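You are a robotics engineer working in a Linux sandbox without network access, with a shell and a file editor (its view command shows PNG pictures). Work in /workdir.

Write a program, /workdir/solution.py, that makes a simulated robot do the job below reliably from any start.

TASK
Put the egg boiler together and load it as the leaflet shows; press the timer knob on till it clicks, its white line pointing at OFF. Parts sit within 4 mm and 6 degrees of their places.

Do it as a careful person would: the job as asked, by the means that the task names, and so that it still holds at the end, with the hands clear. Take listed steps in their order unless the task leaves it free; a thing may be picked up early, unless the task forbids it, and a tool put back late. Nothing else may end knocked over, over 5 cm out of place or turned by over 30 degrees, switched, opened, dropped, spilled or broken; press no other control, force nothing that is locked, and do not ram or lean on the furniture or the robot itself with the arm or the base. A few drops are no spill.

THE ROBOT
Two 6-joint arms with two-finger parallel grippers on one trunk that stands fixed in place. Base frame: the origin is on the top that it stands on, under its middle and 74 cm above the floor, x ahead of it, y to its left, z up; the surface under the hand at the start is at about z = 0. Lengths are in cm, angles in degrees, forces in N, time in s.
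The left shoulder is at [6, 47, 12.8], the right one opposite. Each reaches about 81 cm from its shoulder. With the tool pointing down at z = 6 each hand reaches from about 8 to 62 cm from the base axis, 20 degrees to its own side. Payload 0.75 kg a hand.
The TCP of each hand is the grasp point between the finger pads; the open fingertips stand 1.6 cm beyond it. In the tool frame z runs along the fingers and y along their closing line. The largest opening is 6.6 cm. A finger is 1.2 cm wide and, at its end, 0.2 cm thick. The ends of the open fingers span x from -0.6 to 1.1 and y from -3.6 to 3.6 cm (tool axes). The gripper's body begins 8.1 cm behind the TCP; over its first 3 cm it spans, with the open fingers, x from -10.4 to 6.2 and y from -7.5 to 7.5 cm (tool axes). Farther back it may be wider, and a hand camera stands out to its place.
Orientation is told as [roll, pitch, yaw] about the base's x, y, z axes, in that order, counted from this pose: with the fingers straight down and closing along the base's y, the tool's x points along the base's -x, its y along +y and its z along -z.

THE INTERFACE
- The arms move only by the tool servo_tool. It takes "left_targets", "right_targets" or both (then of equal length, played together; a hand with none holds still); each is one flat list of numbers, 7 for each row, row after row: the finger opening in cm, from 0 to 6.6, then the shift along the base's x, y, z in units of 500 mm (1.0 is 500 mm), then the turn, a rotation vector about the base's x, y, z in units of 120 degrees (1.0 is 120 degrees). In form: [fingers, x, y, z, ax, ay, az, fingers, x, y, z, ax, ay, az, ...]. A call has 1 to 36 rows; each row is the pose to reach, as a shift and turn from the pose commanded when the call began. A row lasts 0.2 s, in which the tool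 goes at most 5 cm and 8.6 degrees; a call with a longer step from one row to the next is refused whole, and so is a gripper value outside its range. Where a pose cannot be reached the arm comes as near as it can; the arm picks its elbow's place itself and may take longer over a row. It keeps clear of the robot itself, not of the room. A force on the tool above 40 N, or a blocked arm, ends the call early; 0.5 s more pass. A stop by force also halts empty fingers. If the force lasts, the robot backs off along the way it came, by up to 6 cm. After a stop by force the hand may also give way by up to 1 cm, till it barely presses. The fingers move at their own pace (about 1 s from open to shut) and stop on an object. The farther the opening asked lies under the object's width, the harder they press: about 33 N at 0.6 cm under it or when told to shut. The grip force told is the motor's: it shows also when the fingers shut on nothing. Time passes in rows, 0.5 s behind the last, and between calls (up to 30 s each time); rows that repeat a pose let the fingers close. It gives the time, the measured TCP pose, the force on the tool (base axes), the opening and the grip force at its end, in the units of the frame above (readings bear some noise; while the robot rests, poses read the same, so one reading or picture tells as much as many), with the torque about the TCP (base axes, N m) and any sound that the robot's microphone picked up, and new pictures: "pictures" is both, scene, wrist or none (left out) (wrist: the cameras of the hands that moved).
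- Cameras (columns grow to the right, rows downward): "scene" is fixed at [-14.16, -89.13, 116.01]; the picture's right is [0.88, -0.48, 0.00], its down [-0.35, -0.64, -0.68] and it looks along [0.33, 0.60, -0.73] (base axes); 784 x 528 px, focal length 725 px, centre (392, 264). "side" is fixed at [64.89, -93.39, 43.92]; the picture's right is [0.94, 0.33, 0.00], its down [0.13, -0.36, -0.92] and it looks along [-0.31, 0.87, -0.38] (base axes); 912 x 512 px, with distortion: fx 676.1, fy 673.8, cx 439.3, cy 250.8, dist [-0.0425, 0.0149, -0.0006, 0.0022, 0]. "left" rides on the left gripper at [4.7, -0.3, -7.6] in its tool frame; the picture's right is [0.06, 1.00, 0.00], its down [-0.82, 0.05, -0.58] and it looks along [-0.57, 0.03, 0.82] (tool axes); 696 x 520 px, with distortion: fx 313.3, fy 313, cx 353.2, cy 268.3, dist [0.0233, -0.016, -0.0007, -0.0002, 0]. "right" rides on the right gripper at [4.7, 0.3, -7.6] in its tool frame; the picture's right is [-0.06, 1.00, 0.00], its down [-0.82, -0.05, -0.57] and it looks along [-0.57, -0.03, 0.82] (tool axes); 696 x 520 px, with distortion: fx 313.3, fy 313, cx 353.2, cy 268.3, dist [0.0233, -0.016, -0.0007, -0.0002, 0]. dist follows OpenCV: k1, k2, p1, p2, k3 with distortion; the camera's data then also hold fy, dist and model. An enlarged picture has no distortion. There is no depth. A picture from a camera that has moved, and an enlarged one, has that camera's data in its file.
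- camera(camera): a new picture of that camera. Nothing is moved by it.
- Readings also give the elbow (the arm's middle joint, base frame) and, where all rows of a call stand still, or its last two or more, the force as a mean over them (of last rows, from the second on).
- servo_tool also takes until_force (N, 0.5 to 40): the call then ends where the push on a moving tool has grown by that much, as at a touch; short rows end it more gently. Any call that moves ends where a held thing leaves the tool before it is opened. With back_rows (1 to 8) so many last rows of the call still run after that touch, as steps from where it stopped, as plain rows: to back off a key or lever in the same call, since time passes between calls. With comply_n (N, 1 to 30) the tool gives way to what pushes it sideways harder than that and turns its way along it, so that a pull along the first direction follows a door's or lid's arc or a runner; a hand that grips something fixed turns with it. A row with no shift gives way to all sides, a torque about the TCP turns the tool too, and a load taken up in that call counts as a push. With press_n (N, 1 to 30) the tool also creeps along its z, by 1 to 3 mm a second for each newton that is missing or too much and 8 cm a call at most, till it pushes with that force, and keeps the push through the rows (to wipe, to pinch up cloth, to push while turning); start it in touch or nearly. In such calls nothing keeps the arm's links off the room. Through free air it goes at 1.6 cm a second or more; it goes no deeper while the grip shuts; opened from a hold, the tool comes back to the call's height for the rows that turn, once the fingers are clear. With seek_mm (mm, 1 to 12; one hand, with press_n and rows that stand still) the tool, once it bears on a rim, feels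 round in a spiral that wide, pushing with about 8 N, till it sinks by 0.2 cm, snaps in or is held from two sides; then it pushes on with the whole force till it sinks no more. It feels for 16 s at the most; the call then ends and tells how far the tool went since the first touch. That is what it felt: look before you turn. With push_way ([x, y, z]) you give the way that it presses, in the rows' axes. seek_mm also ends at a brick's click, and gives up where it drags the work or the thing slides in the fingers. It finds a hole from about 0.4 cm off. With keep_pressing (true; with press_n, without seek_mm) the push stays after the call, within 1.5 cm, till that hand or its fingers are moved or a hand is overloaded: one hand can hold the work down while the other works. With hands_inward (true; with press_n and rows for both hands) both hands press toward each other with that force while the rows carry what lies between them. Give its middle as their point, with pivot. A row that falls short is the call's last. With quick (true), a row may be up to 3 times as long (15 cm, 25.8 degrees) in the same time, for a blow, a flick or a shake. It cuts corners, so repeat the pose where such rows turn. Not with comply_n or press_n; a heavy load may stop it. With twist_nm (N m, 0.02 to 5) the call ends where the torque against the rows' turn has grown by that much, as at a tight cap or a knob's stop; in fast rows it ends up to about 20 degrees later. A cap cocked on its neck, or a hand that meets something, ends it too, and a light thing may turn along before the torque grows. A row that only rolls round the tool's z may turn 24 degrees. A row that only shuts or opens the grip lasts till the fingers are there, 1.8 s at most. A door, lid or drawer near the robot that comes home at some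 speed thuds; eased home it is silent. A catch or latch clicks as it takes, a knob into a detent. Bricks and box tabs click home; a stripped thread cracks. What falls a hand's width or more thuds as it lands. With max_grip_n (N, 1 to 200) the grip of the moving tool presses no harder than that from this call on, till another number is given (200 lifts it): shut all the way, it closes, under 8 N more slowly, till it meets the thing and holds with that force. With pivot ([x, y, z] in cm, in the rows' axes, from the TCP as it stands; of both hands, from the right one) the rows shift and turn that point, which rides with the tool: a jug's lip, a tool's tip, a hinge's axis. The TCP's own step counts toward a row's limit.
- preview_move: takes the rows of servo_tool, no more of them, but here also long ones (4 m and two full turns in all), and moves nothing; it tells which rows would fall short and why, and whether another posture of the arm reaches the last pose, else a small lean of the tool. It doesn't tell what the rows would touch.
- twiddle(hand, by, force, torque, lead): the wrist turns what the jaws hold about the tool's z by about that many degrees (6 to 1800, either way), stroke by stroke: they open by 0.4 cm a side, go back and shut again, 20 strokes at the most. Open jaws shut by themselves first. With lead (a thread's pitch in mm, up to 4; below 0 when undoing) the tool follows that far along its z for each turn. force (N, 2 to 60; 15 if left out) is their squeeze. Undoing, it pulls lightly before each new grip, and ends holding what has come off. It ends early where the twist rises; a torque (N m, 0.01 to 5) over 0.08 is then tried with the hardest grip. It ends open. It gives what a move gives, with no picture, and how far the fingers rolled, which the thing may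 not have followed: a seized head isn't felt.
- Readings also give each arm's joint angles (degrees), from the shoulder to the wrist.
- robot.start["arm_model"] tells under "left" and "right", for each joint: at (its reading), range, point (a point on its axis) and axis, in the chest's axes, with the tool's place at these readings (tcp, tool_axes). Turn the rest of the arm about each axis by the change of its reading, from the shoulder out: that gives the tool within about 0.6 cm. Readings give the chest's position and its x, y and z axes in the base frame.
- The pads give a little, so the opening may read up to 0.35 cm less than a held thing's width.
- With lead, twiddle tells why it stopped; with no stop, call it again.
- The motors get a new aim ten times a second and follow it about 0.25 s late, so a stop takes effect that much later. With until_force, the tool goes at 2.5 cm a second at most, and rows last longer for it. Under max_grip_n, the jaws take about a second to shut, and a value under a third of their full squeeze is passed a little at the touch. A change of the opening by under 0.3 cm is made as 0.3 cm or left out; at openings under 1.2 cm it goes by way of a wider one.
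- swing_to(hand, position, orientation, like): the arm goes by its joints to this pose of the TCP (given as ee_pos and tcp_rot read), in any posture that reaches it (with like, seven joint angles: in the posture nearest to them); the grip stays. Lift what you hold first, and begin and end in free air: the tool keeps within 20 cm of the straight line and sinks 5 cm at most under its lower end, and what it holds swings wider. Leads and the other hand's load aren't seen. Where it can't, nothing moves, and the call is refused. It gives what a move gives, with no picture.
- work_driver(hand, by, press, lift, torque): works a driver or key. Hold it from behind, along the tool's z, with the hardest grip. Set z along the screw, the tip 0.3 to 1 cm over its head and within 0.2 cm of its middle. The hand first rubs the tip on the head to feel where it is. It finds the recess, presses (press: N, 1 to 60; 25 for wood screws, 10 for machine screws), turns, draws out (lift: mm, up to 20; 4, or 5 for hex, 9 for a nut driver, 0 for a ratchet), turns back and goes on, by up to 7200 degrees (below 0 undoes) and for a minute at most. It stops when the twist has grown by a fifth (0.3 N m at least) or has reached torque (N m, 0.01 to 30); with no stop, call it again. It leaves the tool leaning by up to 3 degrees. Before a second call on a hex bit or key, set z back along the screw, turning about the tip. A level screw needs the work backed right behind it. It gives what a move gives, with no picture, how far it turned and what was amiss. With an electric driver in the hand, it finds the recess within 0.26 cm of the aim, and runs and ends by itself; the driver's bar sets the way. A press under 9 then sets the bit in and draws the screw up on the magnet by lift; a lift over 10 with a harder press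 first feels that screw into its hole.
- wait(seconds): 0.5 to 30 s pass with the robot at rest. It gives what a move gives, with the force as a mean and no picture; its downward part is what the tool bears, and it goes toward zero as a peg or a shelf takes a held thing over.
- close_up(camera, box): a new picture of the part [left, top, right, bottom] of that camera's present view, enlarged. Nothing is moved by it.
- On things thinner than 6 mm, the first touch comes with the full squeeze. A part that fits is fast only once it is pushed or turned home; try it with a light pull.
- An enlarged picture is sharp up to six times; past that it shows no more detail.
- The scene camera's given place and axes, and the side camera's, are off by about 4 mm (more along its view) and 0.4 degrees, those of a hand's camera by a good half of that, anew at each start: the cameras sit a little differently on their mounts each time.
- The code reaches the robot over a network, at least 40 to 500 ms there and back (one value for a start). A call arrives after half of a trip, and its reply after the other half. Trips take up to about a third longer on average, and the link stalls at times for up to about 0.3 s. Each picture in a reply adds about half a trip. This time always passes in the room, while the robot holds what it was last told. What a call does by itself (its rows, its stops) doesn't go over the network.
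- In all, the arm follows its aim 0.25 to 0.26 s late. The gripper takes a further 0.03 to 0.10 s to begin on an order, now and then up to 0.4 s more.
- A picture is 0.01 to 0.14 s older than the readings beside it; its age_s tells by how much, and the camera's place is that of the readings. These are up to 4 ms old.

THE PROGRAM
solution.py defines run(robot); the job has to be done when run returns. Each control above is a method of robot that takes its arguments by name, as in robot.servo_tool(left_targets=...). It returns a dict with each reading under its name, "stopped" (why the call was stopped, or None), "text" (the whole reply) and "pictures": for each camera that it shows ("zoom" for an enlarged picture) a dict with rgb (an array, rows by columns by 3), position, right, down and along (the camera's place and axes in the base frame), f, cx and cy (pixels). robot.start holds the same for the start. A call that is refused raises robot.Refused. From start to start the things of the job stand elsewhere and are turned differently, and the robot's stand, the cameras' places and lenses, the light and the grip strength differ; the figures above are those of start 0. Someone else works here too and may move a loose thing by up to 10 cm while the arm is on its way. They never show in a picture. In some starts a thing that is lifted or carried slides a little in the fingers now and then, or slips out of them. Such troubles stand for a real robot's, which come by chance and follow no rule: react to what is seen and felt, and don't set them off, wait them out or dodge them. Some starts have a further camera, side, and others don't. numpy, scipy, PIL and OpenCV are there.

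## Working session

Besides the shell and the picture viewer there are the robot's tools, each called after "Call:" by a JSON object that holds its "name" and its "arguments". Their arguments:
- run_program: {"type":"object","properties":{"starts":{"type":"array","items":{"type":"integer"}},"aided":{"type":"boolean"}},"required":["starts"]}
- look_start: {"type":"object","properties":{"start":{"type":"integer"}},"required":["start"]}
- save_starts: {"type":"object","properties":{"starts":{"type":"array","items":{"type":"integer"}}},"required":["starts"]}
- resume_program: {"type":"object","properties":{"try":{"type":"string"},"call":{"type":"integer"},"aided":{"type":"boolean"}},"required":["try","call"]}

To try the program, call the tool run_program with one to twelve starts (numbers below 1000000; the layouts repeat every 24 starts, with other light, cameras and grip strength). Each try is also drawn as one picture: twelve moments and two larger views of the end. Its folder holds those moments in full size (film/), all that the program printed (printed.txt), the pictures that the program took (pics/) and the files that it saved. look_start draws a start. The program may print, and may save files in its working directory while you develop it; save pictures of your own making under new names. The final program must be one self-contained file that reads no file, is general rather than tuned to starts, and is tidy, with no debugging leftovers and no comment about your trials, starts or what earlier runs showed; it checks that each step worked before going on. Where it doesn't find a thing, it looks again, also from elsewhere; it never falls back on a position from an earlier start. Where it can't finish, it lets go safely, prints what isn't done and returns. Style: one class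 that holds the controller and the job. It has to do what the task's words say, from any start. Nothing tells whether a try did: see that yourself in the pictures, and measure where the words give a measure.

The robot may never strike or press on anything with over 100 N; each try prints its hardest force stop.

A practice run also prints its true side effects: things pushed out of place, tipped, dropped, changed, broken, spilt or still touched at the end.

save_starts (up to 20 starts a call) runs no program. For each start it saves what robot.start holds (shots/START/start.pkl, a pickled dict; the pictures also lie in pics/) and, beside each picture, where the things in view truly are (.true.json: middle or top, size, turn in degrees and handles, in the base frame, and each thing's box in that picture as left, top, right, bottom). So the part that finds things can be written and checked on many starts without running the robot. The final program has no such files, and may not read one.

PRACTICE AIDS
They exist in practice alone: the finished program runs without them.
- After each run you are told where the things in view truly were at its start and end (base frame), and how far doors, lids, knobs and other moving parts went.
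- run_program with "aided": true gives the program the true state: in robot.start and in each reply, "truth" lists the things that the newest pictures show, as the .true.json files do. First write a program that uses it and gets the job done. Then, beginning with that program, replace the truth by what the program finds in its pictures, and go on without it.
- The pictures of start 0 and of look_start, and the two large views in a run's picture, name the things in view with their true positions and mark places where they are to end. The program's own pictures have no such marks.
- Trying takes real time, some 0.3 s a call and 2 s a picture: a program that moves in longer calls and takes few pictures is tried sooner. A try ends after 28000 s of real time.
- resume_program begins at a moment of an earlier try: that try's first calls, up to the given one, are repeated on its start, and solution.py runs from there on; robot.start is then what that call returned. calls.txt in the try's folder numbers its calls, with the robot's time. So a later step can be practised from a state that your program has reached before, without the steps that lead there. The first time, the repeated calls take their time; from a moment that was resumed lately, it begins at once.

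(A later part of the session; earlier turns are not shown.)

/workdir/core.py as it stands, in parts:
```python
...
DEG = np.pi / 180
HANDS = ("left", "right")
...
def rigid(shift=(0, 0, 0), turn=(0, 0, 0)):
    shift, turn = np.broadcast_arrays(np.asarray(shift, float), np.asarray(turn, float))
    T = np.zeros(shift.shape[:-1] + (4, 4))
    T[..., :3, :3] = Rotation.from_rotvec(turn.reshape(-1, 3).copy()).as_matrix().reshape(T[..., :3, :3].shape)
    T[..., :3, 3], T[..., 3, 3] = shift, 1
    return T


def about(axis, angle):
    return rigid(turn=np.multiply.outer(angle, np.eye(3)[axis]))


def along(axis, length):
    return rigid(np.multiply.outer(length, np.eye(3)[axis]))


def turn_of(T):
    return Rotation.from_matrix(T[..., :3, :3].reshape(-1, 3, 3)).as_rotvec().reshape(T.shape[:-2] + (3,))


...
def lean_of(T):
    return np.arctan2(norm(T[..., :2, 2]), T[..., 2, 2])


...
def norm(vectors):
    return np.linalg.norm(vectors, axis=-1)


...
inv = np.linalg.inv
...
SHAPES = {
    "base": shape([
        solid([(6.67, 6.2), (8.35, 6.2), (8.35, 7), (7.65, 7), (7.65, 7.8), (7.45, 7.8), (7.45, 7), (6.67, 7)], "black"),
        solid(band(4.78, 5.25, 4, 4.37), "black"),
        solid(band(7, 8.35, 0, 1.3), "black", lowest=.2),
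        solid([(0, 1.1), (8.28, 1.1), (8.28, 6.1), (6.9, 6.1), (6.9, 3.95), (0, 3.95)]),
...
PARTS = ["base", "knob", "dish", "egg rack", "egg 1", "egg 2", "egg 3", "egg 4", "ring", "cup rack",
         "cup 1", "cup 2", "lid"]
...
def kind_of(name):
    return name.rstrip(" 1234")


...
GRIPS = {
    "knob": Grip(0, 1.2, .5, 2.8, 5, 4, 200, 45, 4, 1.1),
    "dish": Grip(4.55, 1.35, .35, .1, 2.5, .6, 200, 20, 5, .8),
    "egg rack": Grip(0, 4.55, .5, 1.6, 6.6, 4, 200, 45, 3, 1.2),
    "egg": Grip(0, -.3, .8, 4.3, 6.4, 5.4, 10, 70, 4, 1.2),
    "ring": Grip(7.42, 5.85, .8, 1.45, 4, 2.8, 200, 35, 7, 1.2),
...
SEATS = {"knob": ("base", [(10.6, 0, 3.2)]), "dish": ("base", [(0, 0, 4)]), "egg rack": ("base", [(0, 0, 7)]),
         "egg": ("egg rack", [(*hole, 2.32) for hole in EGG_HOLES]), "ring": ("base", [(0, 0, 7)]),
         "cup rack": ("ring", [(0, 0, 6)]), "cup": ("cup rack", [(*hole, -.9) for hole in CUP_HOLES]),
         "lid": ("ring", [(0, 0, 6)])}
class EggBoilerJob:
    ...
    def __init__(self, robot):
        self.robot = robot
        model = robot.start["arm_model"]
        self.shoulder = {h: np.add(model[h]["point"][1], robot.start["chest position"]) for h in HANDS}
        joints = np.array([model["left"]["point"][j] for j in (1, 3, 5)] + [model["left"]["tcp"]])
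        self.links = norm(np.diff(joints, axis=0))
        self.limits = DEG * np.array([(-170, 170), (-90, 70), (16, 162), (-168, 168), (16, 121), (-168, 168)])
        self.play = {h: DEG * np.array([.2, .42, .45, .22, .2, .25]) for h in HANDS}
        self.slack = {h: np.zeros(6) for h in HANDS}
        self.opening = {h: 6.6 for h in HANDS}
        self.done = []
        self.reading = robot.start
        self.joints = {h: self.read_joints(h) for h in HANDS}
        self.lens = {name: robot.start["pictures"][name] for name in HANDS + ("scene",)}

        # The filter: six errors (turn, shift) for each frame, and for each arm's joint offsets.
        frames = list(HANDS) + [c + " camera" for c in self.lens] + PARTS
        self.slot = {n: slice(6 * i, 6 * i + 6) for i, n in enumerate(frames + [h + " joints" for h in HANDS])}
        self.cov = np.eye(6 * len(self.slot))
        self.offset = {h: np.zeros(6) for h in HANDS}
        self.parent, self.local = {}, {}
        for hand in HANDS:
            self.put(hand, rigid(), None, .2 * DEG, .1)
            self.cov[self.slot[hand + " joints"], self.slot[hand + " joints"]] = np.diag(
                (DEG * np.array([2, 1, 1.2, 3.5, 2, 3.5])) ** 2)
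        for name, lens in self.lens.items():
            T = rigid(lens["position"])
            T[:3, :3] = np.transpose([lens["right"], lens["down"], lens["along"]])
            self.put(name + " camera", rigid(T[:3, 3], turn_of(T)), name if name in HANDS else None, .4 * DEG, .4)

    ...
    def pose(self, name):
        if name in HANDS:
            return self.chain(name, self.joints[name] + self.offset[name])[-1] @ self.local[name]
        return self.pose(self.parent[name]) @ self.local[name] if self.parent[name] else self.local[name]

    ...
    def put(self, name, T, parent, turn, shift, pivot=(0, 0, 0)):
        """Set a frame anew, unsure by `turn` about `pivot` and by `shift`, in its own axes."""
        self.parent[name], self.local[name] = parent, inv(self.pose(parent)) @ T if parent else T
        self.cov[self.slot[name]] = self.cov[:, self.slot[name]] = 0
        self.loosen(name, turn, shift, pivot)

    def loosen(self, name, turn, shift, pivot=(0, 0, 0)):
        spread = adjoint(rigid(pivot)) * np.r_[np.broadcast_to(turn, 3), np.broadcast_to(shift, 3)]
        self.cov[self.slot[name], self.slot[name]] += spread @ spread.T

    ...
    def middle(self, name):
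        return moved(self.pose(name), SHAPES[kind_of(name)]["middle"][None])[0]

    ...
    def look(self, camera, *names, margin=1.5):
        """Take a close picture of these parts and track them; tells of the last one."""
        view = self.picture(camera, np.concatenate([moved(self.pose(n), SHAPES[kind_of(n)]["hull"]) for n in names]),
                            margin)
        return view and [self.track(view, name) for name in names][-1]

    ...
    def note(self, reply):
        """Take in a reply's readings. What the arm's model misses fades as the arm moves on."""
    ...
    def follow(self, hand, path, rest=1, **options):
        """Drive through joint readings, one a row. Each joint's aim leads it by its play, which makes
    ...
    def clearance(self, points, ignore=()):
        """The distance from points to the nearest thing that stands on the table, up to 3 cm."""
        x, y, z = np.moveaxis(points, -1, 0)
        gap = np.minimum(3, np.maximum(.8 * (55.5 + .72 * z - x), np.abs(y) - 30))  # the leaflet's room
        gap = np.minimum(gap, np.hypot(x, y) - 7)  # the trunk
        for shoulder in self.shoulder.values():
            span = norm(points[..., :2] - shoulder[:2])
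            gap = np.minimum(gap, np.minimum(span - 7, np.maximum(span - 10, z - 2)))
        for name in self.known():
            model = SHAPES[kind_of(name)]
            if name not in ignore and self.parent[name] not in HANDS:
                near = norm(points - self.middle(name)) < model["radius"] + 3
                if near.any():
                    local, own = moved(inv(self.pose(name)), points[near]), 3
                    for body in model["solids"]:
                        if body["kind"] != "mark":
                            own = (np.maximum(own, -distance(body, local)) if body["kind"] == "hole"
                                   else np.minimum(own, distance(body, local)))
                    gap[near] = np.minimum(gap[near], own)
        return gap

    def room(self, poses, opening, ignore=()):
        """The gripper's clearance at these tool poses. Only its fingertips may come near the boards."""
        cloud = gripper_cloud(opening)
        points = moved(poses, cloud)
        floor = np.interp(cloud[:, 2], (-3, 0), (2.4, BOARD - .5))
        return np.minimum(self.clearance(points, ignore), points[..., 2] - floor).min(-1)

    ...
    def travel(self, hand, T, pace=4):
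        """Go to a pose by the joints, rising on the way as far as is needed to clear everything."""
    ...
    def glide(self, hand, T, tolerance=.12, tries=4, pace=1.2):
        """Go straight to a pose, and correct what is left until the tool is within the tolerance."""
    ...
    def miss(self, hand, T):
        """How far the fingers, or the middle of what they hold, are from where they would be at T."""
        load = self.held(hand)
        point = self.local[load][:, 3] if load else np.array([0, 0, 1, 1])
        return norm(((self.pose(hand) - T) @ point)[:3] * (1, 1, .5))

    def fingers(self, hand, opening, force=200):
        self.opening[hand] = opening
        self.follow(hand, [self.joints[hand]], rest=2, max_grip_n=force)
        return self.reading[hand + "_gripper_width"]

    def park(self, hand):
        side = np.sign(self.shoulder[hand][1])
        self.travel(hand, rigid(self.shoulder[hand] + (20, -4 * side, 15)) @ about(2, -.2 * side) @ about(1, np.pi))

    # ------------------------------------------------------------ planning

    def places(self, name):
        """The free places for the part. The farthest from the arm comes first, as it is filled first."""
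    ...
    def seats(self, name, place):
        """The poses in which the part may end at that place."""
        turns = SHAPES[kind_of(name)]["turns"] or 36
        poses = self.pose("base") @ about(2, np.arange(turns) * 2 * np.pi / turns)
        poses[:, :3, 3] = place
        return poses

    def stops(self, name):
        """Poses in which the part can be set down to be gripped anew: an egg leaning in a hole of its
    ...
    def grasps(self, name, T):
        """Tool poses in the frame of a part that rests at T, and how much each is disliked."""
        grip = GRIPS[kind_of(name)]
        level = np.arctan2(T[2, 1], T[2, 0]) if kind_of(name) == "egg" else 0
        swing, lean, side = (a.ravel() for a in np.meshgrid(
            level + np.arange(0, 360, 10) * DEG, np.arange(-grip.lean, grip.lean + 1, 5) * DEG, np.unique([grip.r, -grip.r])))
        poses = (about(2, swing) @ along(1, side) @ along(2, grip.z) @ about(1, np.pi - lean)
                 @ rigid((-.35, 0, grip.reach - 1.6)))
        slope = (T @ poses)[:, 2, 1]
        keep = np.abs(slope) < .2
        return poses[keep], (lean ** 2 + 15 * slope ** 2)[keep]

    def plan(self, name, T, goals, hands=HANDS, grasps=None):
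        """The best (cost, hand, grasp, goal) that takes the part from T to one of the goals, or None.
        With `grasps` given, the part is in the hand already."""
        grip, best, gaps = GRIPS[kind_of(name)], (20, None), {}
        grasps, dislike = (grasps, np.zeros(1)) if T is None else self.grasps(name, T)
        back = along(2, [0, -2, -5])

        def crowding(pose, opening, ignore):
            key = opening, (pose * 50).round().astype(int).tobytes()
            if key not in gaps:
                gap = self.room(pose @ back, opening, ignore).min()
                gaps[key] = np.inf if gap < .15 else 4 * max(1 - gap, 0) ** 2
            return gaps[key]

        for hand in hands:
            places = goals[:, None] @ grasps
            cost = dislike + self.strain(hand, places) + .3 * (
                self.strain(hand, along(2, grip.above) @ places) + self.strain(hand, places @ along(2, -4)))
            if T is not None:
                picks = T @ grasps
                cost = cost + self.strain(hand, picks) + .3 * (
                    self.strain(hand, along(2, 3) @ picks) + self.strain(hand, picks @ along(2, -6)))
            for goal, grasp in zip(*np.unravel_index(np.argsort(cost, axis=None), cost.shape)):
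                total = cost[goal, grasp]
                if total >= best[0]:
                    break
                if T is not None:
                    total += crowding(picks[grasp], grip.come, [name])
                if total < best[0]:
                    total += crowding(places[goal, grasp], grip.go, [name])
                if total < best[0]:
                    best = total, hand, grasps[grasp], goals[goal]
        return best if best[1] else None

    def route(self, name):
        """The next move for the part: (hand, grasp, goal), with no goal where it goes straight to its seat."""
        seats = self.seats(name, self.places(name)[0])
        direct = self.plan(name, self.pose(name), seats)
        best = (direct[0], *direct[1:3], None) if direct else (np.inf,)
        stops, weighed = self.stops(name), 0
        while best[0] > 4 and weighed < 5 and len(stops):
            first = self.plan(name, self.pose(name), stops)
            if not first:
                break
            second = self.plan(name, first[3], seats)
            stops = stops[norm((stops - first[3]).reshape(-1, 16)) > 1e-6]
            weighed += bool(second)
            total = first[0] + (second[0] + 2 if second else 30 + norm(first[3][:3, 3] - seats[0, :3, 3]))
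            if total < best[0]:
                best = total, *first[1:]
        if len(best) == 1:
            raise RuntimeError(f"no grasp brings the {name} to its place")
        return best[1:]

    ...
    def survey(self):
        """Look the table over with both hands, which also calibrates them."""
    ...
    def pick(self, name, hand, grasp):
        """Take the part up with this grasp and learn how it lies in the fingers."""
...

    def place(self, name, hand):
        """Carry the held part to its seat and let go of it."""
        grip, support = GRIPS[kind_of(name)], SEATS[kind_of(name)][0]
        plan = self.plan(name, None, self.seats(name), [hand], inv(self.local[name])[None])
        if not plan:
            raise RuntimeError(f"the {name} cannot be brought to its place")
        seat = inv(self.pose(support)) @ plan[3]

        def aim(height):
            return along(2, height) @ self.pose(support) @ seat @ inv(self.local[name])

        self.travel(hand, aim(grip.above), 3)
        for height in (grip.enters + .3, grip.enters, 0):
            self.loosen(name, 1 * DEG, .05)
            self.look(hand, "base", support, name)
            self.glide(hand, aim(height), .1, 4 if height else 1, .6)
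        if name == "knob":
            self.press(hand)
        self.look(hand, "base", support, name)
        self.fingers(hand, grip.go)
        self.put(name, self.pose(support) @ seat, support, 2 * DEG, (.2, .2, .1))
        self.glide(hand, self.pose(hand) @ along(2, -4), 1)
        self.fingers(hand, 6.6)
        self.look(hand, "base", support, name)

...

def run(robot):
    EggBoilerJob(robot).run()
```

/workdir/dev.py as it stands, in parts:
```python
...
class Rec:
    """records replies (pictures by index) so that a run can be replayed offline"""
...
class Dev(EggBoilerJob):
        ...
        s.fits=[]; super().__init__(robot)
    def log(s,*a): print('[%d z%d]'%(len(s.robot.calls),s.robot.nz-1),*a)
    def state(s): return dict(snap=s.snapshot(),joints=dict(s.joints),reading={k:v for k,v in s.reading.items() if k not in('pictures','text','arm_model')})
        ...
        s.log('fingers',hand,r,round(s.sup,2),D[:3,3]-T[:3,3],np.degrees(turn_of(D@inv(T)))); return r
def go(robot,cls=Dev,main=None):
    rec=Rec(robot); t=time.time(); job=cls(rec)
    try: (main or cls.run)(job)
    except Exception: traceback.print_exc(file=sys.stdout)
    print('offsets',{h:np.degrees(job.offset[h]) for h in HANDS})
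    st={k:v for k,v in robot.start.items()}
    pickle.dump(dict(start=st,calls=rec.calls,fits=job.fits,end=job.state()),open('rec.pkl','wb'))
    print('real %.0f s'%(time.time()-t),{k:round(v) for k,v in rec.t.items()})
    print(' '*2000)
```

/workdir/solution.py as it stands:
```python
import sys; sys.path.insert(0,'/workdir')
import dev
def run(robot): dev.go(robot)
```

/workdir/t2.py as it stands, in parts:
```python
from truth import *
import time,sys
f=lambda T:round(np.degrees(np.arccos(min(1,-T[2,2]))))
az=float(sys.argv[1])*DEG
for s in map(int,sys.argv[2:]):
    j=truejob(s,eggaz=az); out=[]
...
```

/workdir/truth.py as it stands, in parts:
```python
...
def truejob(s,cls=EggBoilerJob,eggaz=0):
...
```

View /workdir/view/a.png

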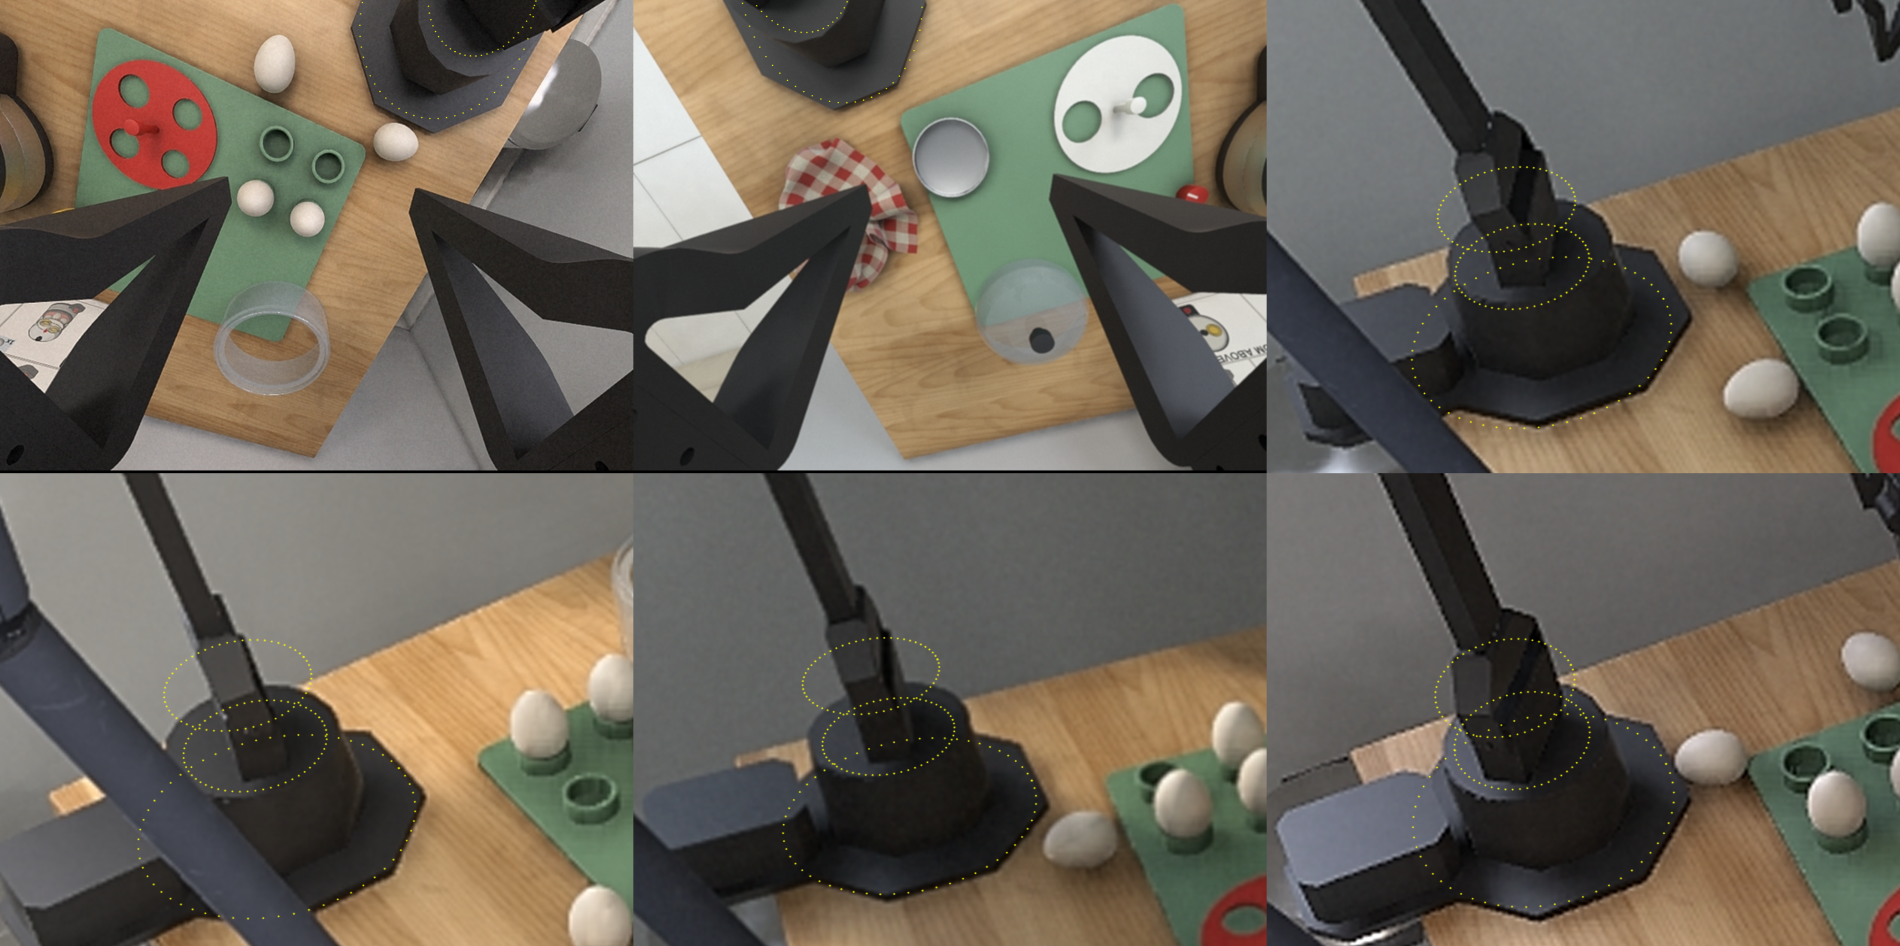

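```bash
cd /workdir; python3 - <<'EOF'
s=open('core.py').read()
s=s.replace('''            span = norm(points[..., :2] - shoulder[:2])
            gap = np.minimum(gap, np.minimum(span - 7, np.maximum(span - 10, z - 2)))
''','''            span = norm(points[..., :2] - shoulder[:2])
            gap = np.minimum(gap, np.minimum(span - 4.5, np.maximum(span - 6.6, z - 8.2)))
''')
s=s.replace('(-90, 70), (16, 162)','(-90, 78), (10, 163)')
s=s.replace('4, 200, 45, 4, 1.1)','4, 200, 45, 2, 1.1)')
s=s.replace('''        swing, lean, side = (a.ravel() for a in np.meshgrid(
            level + np.arange(0, 360, 10) * DEG, np.arange(-grip.lean, grip.lean + 1, 5) * DEG, np.unique([grip.r, -grip.r])))
''','''        leans = np.linspace(-1, 1, 25)
        swing, lean, side = (a.ravel() for a in np.meshgrid(
            level + np.arange(0, 360, 10) * DEG, leans * (1 + np.abs(leans)) / 2 * grip.lean * DEG,
            np.unique([grip.r, -grip.r])))
''')
s=s.replace('''        grip, best, gaps = GRIPS[kind_of(name)], (20, None), {}
''','''        grip, best = GRIPS[kind_of(name)], (20, None)
''')
a=s.index('        back = along(2, [0, -2, -5])'); b=s.index('        for hand in hands:\n            places = goals')
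s=s[:a]+'''
        def crowding(pose, opening):
            key = opening, (pose * 50).round().astype(int).tobytes()
            if key not in self.gaps:
                gap = self.room(pose, grip.width, [name])
                if gap > .1:
                    gap = min(gap, self.room(pose @ along(2, [0, -2, -5]), opening, [name]).min())
                self.gaps[key] = 4 * max(1 - gap, 0) ** 2 if gap > .1 else np.inf
            return self.gaps[key]

'''+s[b:]
s=s.replace('crowding(picks[grasp], grip.come, [name])','crowding(picks[grasp], grip.come)').replace('grip.go, [name])','grip.go)')
s=s.replace('''        seats = self.seats(name, self.places(name)[0])
        direct =''','''        seats, self.gaps = self.seats(name, self.places(name)[0]), {}
        direct =''')
s=s.replace('''        self.done = []
''','''        self.done, self.gaps = [], {}
''')
s=s.replace('''            total = first[0] + (second[0] + 2 if second else 30 + norm(first[3][:3, 3] - seats[0, :3, 3]))
            if total < best[0]:
                best = total, *first[1:]
''','''            if second and first[0] + second[0] + 2 < best[0]:
                best = first[0] + second[0] + 2, *first[1:]
''')
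s=s.replace("stops, weighed = self.stops(name), 0\n        while best[0] > 4 and weighed < 5 and len(stops):","stops, weighed = self.stops(name), 0\n        while best[0] > 4 and weighed < 5 and len(stops):")
a=s.index('    def place(self, name, hand):'); b=s.index('def run(robot):')
s=s[:a]+'''    def place(self, name, hand, stop=None):
        """Carry the held part to its seat, or to a stop on the way there, and let go of it."""
        grip, support = GRIPS[kind_of(name)], SEATS[kind_of(name)][0]
        goals, self.gaps = self.seats(name, self.places(name)[0]) if stop is None else stop[None], {}
        plan = self.plan(name, None, goals, [hand], inv(self.local[name])[None])
        if not plan:
            raise RuntimeError(f"the {name} cannot be brought to its place")
        seat = inv(self.pose(support)) @ plan[3]

        def aim(height):
            return along(2, height) @ self.pose(support) @ seat @ inv(self.local[name])

        self.travel(hand, aim(grip.above), 3)
        for height in (grip.enters, 0):
            self.loosen(name, 1 * DEG, .05)
            self.look(hand, *{"base": 0, support: 0}, name)
            self.glide(hand, aim(height), .1, 4 if height else 1, .6)
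        if name == "knob" and stop is None:
            self.press(hand)
        self.look(hand, *{"base": 0, support: 0}, name)
        self.fingers(hand, grip.go)
        self.put(name, self.pose(support) @ seat, support, 2 * DEG, (.2, .2, .1))
        self.glide(hand, self.pose(hand) @ along(2, -4), 1)
        self.fingers(hand, 6.6)
        self.look(hand, *{"base": 0, support: 0}, name)

    def press(self, hand):
        self.follow(hand, [self.joints[hand]] * 15, press_n=20, push_way=[0, 0, -1])

    def install(self, name):
        for _ in range(3):
            hand, grasp, stop = self.route(name)
            self.park(HANDS[hand == "left"])
            self.pick(name, hand, grasp)
            self.place(name, hand, stop)
            if stop is None:
                break
        self.done.append(name)

    def next_part(self):
        """The leaflet's next part; of the eggs, those that lie come first, while there is room to raise them."""
        left = [name for name in PARTS[1:] if name not in self.done]
        alike = [name for name in left if kind_of(name) == kind_of(left[0]) and name in self.local]
        return max(alike, key=lambda n: 50 * (lean_of(self.pose(n)) > .3) - norm(self.middle(n) - self.middle("base")),
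                   default=left[0])

    def assemble(self):
        while len(self.done) < len(PARTS) - 1:
            self.install(self.next_part())
        for hand in HANDS:
            self.park(hand)

    def run(self):
        self.survey()
        self.assemble()


'''+s[b:]
s=s.replace('''        side = np.sign(self.shoulder[hand][1])
        self.travel(hand, rigid(self.shoulder[hand] + (20, -4 * side, 15)) @ about(2, -.2 * side) @ about(1, np.pi))
''','''        side = np.sign(self.shoulder[hand][1])
        T = rigid(self.shoulder[hand] + (20, -4 * side, 15)) @ about(2, -.2 * side) @ about(1, np.pi)
        if self.miss(hand, T) > 3:
            self.travel(hand, T)
''')
open('core.py','w').write(s)
EOF
export OMP_NUM_THREADS=1 OPENBLAS_NUM_THREADS=1; (timeout 570 python3 t2.py 0 0 1 2 3 4 5 6 7 8 9 10 11 > /tmp/a.txt 2>&1 &  timeout 570 python3 t2.py 0 23 17 12 13 14 15 16 18 19 20 21 22 > /tmp/b.txt 2>&1; wait); cat /tmp/a.txt /tmp/b.txt
```

```text
0 knob r 0.6 13>13 | dish r 1.8 0>0 (5s) | egg rack l 0.1 13>13 | egg 1 l 4.3 48>53 (4s) | egg 3 l 2.3 37>53 | egg 2 l 0.5 11>11 | egg 4 l 0.2 3>3 | ring l 0.1 8>8 | cup rack r 0.1 19>19 | cup 1 l 2.3 21>21 | cup 2 l 1.8 10>10 | lid r 0.2 25>25
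1 knob NONE | dish r 1.8 0>0 (5s) | egg rack l 0.1 13>13 | egg 1 l 1.1 21>21 | egg 2 l 0.8 21>21 | egg 4 l 0.4 11>11 | egg 3 l 0.2 3>3 | ring l 0.1 8>8 | cup rack r 0.1 19>19 | cup 1 l 2.3 21>21 | cup 2 l 1.6 4>4 | lid r 0.2 25>25
2 knob r 0.3 4>4 | dish r 1.8 0>0 (4s) | egg rack l 0.1 13>13 | egg 1 NONE | egg 2 l 0.9 26>26 | egg 3 l 0.4 11>11 | egg 4 l 0.2 3>3 | ring l 0.1 10>10 | cup rack r 0.1 19>19 | cup 1 l 2.5 25>25 | cup 2 l 1.6 7>7 | lid r 0.3 31>31
3 knob r 0.6 4>4 | dish r 1.8 0>0 (5s) | egg rack l 0.1 13>13 | egg 1 l 4.4 38>53 | egg 2 l 0.8 21>21 | egg 3 l 0.4 11>11 | egg 4 l 0.2 3>3 | ring l 0.1 8>8 | cup rack r 0.1 19>19 | cup 1 l 2.3 21>21 | cup 2 l 1.5 4>4 | lid r 0.2 25>25
4 knob r 0.6 4>4 | dish r 1.8 0>0 (5s) | egg rack l 0.1 10>10 | egg 3 l 1.0 36>39 | egg 1 l 0.8 21>21 | egg 2 l 0.4 7>7 | egg 4 l 0.2 3>3 | ring l 0.0 8>8 | cup rack r 0.1 15>15 | cup 1 l 2.3 21>21 | cup 2 l 1.5 4>4 | lid r 0.2 25>25
5 knob r 0.4 4>4 | dish r 1.8 0>0 (5s) | egg rack l 0.1 13>13 | egg 1 NONE | egg 2 l 0.8 21>21 | egg 3 l 0.5 11>11 | egg 4 l 0.2 3>3 | ring l 0.1 8>8 | cup rack r 0.1 19>19 | cup 1 l 2.3 21>21 | cup 2 l 1.5 4>4 | lid r 0.2 25>25
6 knob r 0.6 4>4 | dish r 2.5 11>11 | egg rack l 0.0 7>7 | egg 1 l 3.0 34>53 | egg 2 l 0.5 7>7 | egg 3 l 0.3 3>3 | egg 4 l 0.2 3>3 | ring l 0.0 5>5 | cup rack l 0.2 28>28 | cup 1 l 2.1 17>17 | cup 2 l 1.3 0>0 | lid r 0.6 36>36
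7 knob r 0.4 7>7 | dish r 3.1 13>13 | egg rack l 0.0 7>7 | egg 1 l 0.6 16>16 | egg 2 l 0.6 7>7 | egg 3 l 0.3 3>3 | egg 4 l 0.2 3>3 | ring l 0.0 5>5 | cup rack l 0.2 28>28 | cup 1 l 2.1 17>17 | cup 2 l 1.3 0>0 | lid r 0.8 42>42
8 knob r 0.6 4>4 | dish r 1.8 0>0 (4s) | egg rack l 0.1 17>17 | egg 1 NONE | egg 2 l 1.0 32>32 | egg 3 l 0.7 21>21 | egg 4 l 0.2 3>3 | ring l 0.1 16>16 | cup rack r 0.1 19>19 | cup 1 l 2.8 30>30 | cup 2 l 1.9 10>10 | lid r 0.3 25>25
9 knob r 0.4 4>4 | dish r 1.7 0>0 (5s) | egg rack l 0.2 21>21 | egg 2 l 1.5 36>53 | egg 1 l 1.2 39>39 | egg 3 l 0.9 26>26 | egg 4 l 0.3 11>11 | ring l 0.2 19>19 | cup rack r 0.0 11>11 | cup 1 l 3.1 34>34 | cup 2 l 2.1 17>17 | lid r 0.1 21>21
10 knob r 1.9 40>40 | dish r 1.8 0>0 (4s) | egg rack l 0.1 17>17 | egg 1 NONE | egg 2 l 1.6 35>53 | egg 3 l 0.7 21>21 | egg 4 l 0.2 3>3 | ring l 0.1 16>16 | cup rack r 0.1 19>19 | cup 1 l 2.8 30>30 | cup 2 l 1.9 13>13 | lid r 0.2 25>25
11 knob r 0.5 0>0 | dish r 1.8 0>0 (5s) | egg rack l 0.1 13>13 | egg 2 l 2.1 38>53 | egg 3 l 0.8 21>21 | egg 1 l 0.5 11>11 | egg 4 l 0.2 3>3 | ring l 0.1 8>8 | cup rack r 0.3 19>19 | cup 1 l 2.3 21>21 | cup 2 l 1.6 7>7 | lid r 0.2 25>25
23 knob NONE | dish r 1.8 0>0 (5s) | egg rack l 0.0 7>7 | egg 4 l 2.0 42>53 | egg 1 l 0.5 3>3 | egg 2 l 0.2 0>0 | egg 3 l 0.2 3>3 | ring l 0.0 5>5 | cup rack r 0.1 15>15 | cup 1 l 2.1 13>13 | cup 2 l 1.2 0>0 | lid r 0.2 25>25
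17 knob r 3.6 7>7 | dish r 1.7 0>0 (5s) | egg rack l 0.0 4>4 | egg 1 l 5.3 35>53 (3s) | egg 2 l 0.3 0>0 | egg 3 l 0.2 0>0 | egg 4 l 0.2 3>3 | ring l 0.0 5>5 | cup rack r 0.0 11>11 | cup 1 l 1.9 13>13 | cup 2 l 1.2 0>0 | lid r 0.1 21>21
12 knob r 0.4 4>4 | dish r 1.8 0>0 (5s) | egg rack l 0.0 10>10 | egg 1 l 0.8 16>16 | egg 2 l 0.8 21>21 | egg 3 l 0.3 3>3 | egg 4 l 0.2 3>3 | ring l 0.0 8>8 | cup rack r 0.1 15>15 | cup 1 l 2.2 21>21 | cup 2 l 1.4 2>2 | lid r 0.2 25>25
13 knob r 0.5 4>4 | dish r 1.8 0>0 (4s) | egg rack l 0.1 10>10 | egg 2 l 1.9 24>53 | egg 1 l 0.7 21>21 | egg 3 l 0.6 7>7 | egg 4 l 0.2 3>3 | ring l 0.0 10>10 | cup rack r 0.1 19>19 | cup 1 l 2.3 21>21 | cup 2 l 1.5 4>4 | lid r 0.3 31>31
14 knob r 0.4 4>4 | dish r 1.8 0>0 (5s) | egg rack l 0.0 10>10 | egg 3 l 0.5 16>16 | egg 1 l 0.6 11>11 | egg 2 l 0.4 3>3 | egg 4 l 0.2 3>3 | ring l 0.0 5>5 | cup rack r 0.1 19>19 | cup 1 l 2.1 17>17 | cup 2 l 1.3 0>0 | lid r 0.3 25>25
15 knob r 0.4 4>4 | dish r 1.8 0>0 (5s) | egg rack l 0.1 13>13 | egg 2 l 0.8 21>21 | egg 3 l 0.8 21>21 | egg 4 l 0.4 11>11 | egg 1 l 0.3 0>0 | ring l 0.1 8>8 | cup rack r 0.1 19>19 | cup 1 l 2.3 21>21 | cup 2 l 1.6 4>4 | lid r 0.2 25>25
16 knob r 2.2 7>7 | dish r 1.7 0>0 (5s) | egg rack l 0.1 21>21 | egg 2 l 1.0 35>39 | egg 1 l 1.1 32>32 | egg 3 l 0.8 21>21 | egg 4 l 0.3 7>7 | ring l 0.1 16>16 | cup rack r 0.0 8>8 | cup 1 l 2.8 30>30 | cup 2 l 1.9 13>13 | lid r 0.1 16>16
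18 knob r 0.5 7>7 | dish r 1.8 0>0 (5s) | egg rack l 0.1 17>17 | egg 1 l 1.2 26>26 | egg 2 l 0.9 26>26 | egg 3 l 0.6 16>16 | egg 4 l 0.2 3>3 | ring l 0.1 13>13 | cup rack r 0.3 19>19 | cup 1 l 2.5 25>25 | cup 2 l 1.8 10>10 | lid r 0.2 25>25
19 knob r 1.9 30>30 | dish r 1.8 0>0 (5s) | egg rack l 0.0 10>10 | egg 2 l 1.0 37>39 | egg 1 l 0.9 6>21 | egg 3 l 0.4 7>7 | egg 4 l 0.2 3>3 | ring l 0.0 8>8 | cup rack r 0.1 19>19 | cup 1 l 2.2 17>17 | cup 2 l 1.4 2>2 | lid r 0.2 25>25
20 knob r 0.4 4>4 | dish r 1.8 0>0 (4s) | egg rack l 0.1 13>13 | egg 1 l 1.0 21>21 | egg 2 l 0.9 21>21 | egg 3 l 0.5 11>11 | egg 4 l 0.2 3>3 | ring l 0.1 10>10 | cup rack r 0.3 19>19 | cup 1 l 2.4 21>21 | cup 2 l 1.6 7>7 | lid r 0.2 25>25
21 knob r 1.1 7>7 | dish r 1.8 0>0 (5s) | egg rack l 0.0 10>10 | egg 4 l 2.8 24>53 | egg 2 l 0.8 21>21 | egg 3 l 0.4 7>7 | egg 1 l 0.2 3>3 | ring l 0.0 8>8 | cup rack r 0.1 19>19 | cup 1 l 2.3 21>21 | cup 2 l 1.5 2>2 | lid r 0.2 25>25
22 knob r 0.4 4>4 | dish r 1.7 0>0 (6s) | egg rack l 0.2 21>21 | egg 3 r 0.3 3>3 | egg 1 l 1.4 39>39 | egg 2 l 0.9 21>21 | egg 4 l 0.3 11>11 | ring l 0.2 19>19 | cup rack r 0.0 8>8 | cup 1 l 3.1 34>34 | cup 2 l 2.1 17>17 | lid r 0.1 16>16
```

```bash
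cd /workdir; python3 - <<'EOF'
s=open('dev.py').read()
s=s.replace('''def go(robot,cls=Dev,main=None):
    rec=Rec(robot); t=time.time(); job=cls(rec)
    try: (main or cls.run)(job)
''','''    def rel(s,name,ref='base'):
        D=inv(s.pose(ref))@s.pose(name); return '%s in %s %s turn %s'%(name,ref,D[:3,3],np.degrees(turn_of(D)) if SHAPES[kind_of(name)]['turns'] else D[:2,2]*57.3)
    def follow(s,hand,path,*a,**k):
        r=super().follow(hand,path,*a,**k)
        if not r or k.get('press_n') or 'click' in s.reading['text'] or 'thud' in s.reading['text']: s.log('FOLLOW',r,s.reading['stopped'],[l for l in s.reading['text'].split('\\n') if not l.startswith(('left_','right_','chest','clock','truth'))])
        return r
    def glide(s,hand,T,*a,**k):
        s.misses=[]; r=super().glide(hand,T,*a,**k); D=T@inv(s.pose(hand))
        s.log('glide',a,np.array(s.misses),'left',(T-s.pose(hand))[:3,3],np.degrees(turn_of(D)),'F',s.reading[hand+'_force']); return r
    def miss(s,hand,T):
        r=super().miss(hand,T); s.misses=getattr(s,'misses',[])+[r]; return r
    def travel(s,hand,T,*a,**k):
        t=s.reading['clock']; r=super().travel(hand,T,*a,**k); s.log('travel',hand,T[:3,3],'q',np.degrees(s.joints[hand]).round(),'miss',(T-s.pose(hand))[:3,3],'%.1fs'%(s.reading['clock']-t)); return r
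    def fingers(s,hand,*a,**k):
        r=super().fingers(hand,*a,**k); s.log('fingers',a,r,s.reading[hand+'_finger_force']); return r
    def route(s,name):
        r=super().route(name); A=s.pose(name)@r[1]; s.grasp=r[1]; s.log('ROUTE',name,r[0],'z',A[:3,2],'y',A[:3,1],'stop' if r[2] is not None else '',s.middle(name)); return r
    def look(s,camera,*names,**k):
        r=super().look(camera,*names,**k); n=names[-1]
        if n in s.local and s.parent[n] in HANDS:
            D=s.local[n]@s.grasp; s.log('  in hand: shift',D[:3,3],'turn',np.degrees(turn_of(D)),'|',s.rel(n))
        elif n in s.local and s.parent[n]: s.log('  placed:',s.rel(n))
        return r
    def install(s,name):
        d={k:v for k,v in s.__dict__.items() if k not in('robot','fits')}; d['reading']={k:v for k,v in s.reading.items() if k!='pictures'}
        n=len(s.robot.calls)+s.robot.base
        if CK: pickle.dump(d,open('ck_%d.pkl'%n,'wb'))
        s.log('INSTALL',name,'call',n,'clock',s.reading['clock']); return super().install(name)
CK=True
def go(robot,cls=Dev,main=None,resume=None):
    rec=Rec(robot); t=time.time(); rec.base=0
    if resume:
        import glob
        d=glob.glob('/workdir/runs/%03d_*'%resume[0])[0]; job=cls.__new__(cls); job.__dict__.update(pickle.load(open(d+'/ck_%d.pkl'%resume[1],'rb'))); job.robot=rec; job.fits=[]; rec.base=resume[1]
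        rec.start=pickle.load(open(d+'/rec.pkl','rb'))['start']; job.note(robot.start) if 'left_ee_pos' in robot.start else 0
        main=main or cls.assemble
    else: job=cls(rec)
    try: (main or cls.run)(job)
''')
s=s.replace("st={k:v for k,v in robot.start.items()}","st=rec.start")
s=s.replace("'[%d z%d]'%(len(s.robot.calls),","'[%d z%d]'%(len(s.robot.calls)+getattr(s.robot,'base',0),")
open('dev.py','w').write(s)
EOF
```

```text
(no output)
```

Call:
{"name": "run_program", "arguments": {"starts": [12], "aided": true}}

```text
start 12: the program ran to its end; ended at 66 s after 28 calls; force stops 0; side effects: none; picture: runs/008_start12/film.png
truly, at the start (base frame, cm): egg boiler base middle [35.1, -0.1, 3.9], turned -86.0 degrees; water dish middle [27.3, -36.9, 1.6], turned 22.0 degrees; red egg rack middle [29.5, 19.2, 3.4], turned -90.0 degrees; white egg middle [19.5, 37.0, 2.9], turned 175.0 degrees; white egg middle [32.0, 40.1, 4.3], turned -90.0 degrees; white egg middle [21.5, 30.5, 3.7], turned -92.0 degrees; white egg middle [32.1, 33.3, 4.3], turned -90.0 degrees; steam ring middle [53.5, 38.8, 4.0], turned 51.0 degrees; white cup rack middle [28.3, -20.4, 3.1], turned -90.0 degrees; poaching cup middle [41.8, 16.7, 2.2], turned -119.0 degrees; poaching cup middle [50.2, 15.3, 2.2], turned -90.0 degrees; boiler lid middle [52.5, -40.8, 4.8], turned -129.0 degrees; timer knob middle [51.3, -17.3, 1.7], turned -57.0 degrees; green drying board middle [37.7, 27.7, 1.2], turned -90.0 degrees; green drying board middle [36.6, -28.5, 0.4], turned -90.0 degrees; egg boiler leaflet middle [65.7, 0.6, 13.3], turned -89.0 degrees
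truly, at the end (base frame, cm): egg boiler base middle [35.1, -0.1, 3.9], turned -86.0 degrees; water dish middle [27.3, -36.9, 1.6], turned 22.0 degrees; red egg rack middle [29.5, 19.2, 3.4], turned -90.0 degrees; white egg middle [19.5, 37.0, 2.9], turned 175.0 degrees; white egg middle [32.0, 40.1, 4.3], turned -90.0 degrees; white egg middle [21.5, 30.5, 3.7], turned -92.0 degrees; white egg middle [32.1, 33.3, 4.3], turned -90.0 degrees; steam ring middle [53.5, 38.8, 4.0], turned 51.0 degrees; white cup rack middle [28.3, -20.4, 3.1], turned -90.0 degrees; poaching cup middle [41.8, 16.7, 2.2], turned -119.0 degrees; poaching cup middle [50.2, 15.3, 2.2], turned -90.0 degrees; boiler lid middle [52.5, -40.8, 4.8], turned -129.0 degrees; timer knob middle [51.3, -17.3, 1.7], turned -57.0 degrees; green drying board middle [36.6, -28.5, 0.4], turned -90.0 degrees; egg boiler leaflet middle [65.7, 0.6, 13.3], turned -89.0 degrees; green drying board middle [37.7, 27.7, 1.2], turned -90.0 degrees
                                             ~~~~~~~~~~~~~~~^^^^^^
  File "/workdir/core.py", line 936, in install
    self.pick(name, hand, grasp)
    ~~~~~~~~~^^^^^^^^^^^^^^^^^^^
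  File "/workdir/core.py", line 891, in pick
    raise RuntimeError(f"the {name} is not where it was")
RuntimeError: the knob is not where it was
offsets {'left': array([-0.04,  0.37, -0.79, -0.35,  0.1 , -2.5 ]), 'right': array([ 0.61, -0.5 ,  0.15, -2.13, -0.4 , -0.5 ])}
real 66 s {'servo_tool': 41, 'close_up': 9}
```

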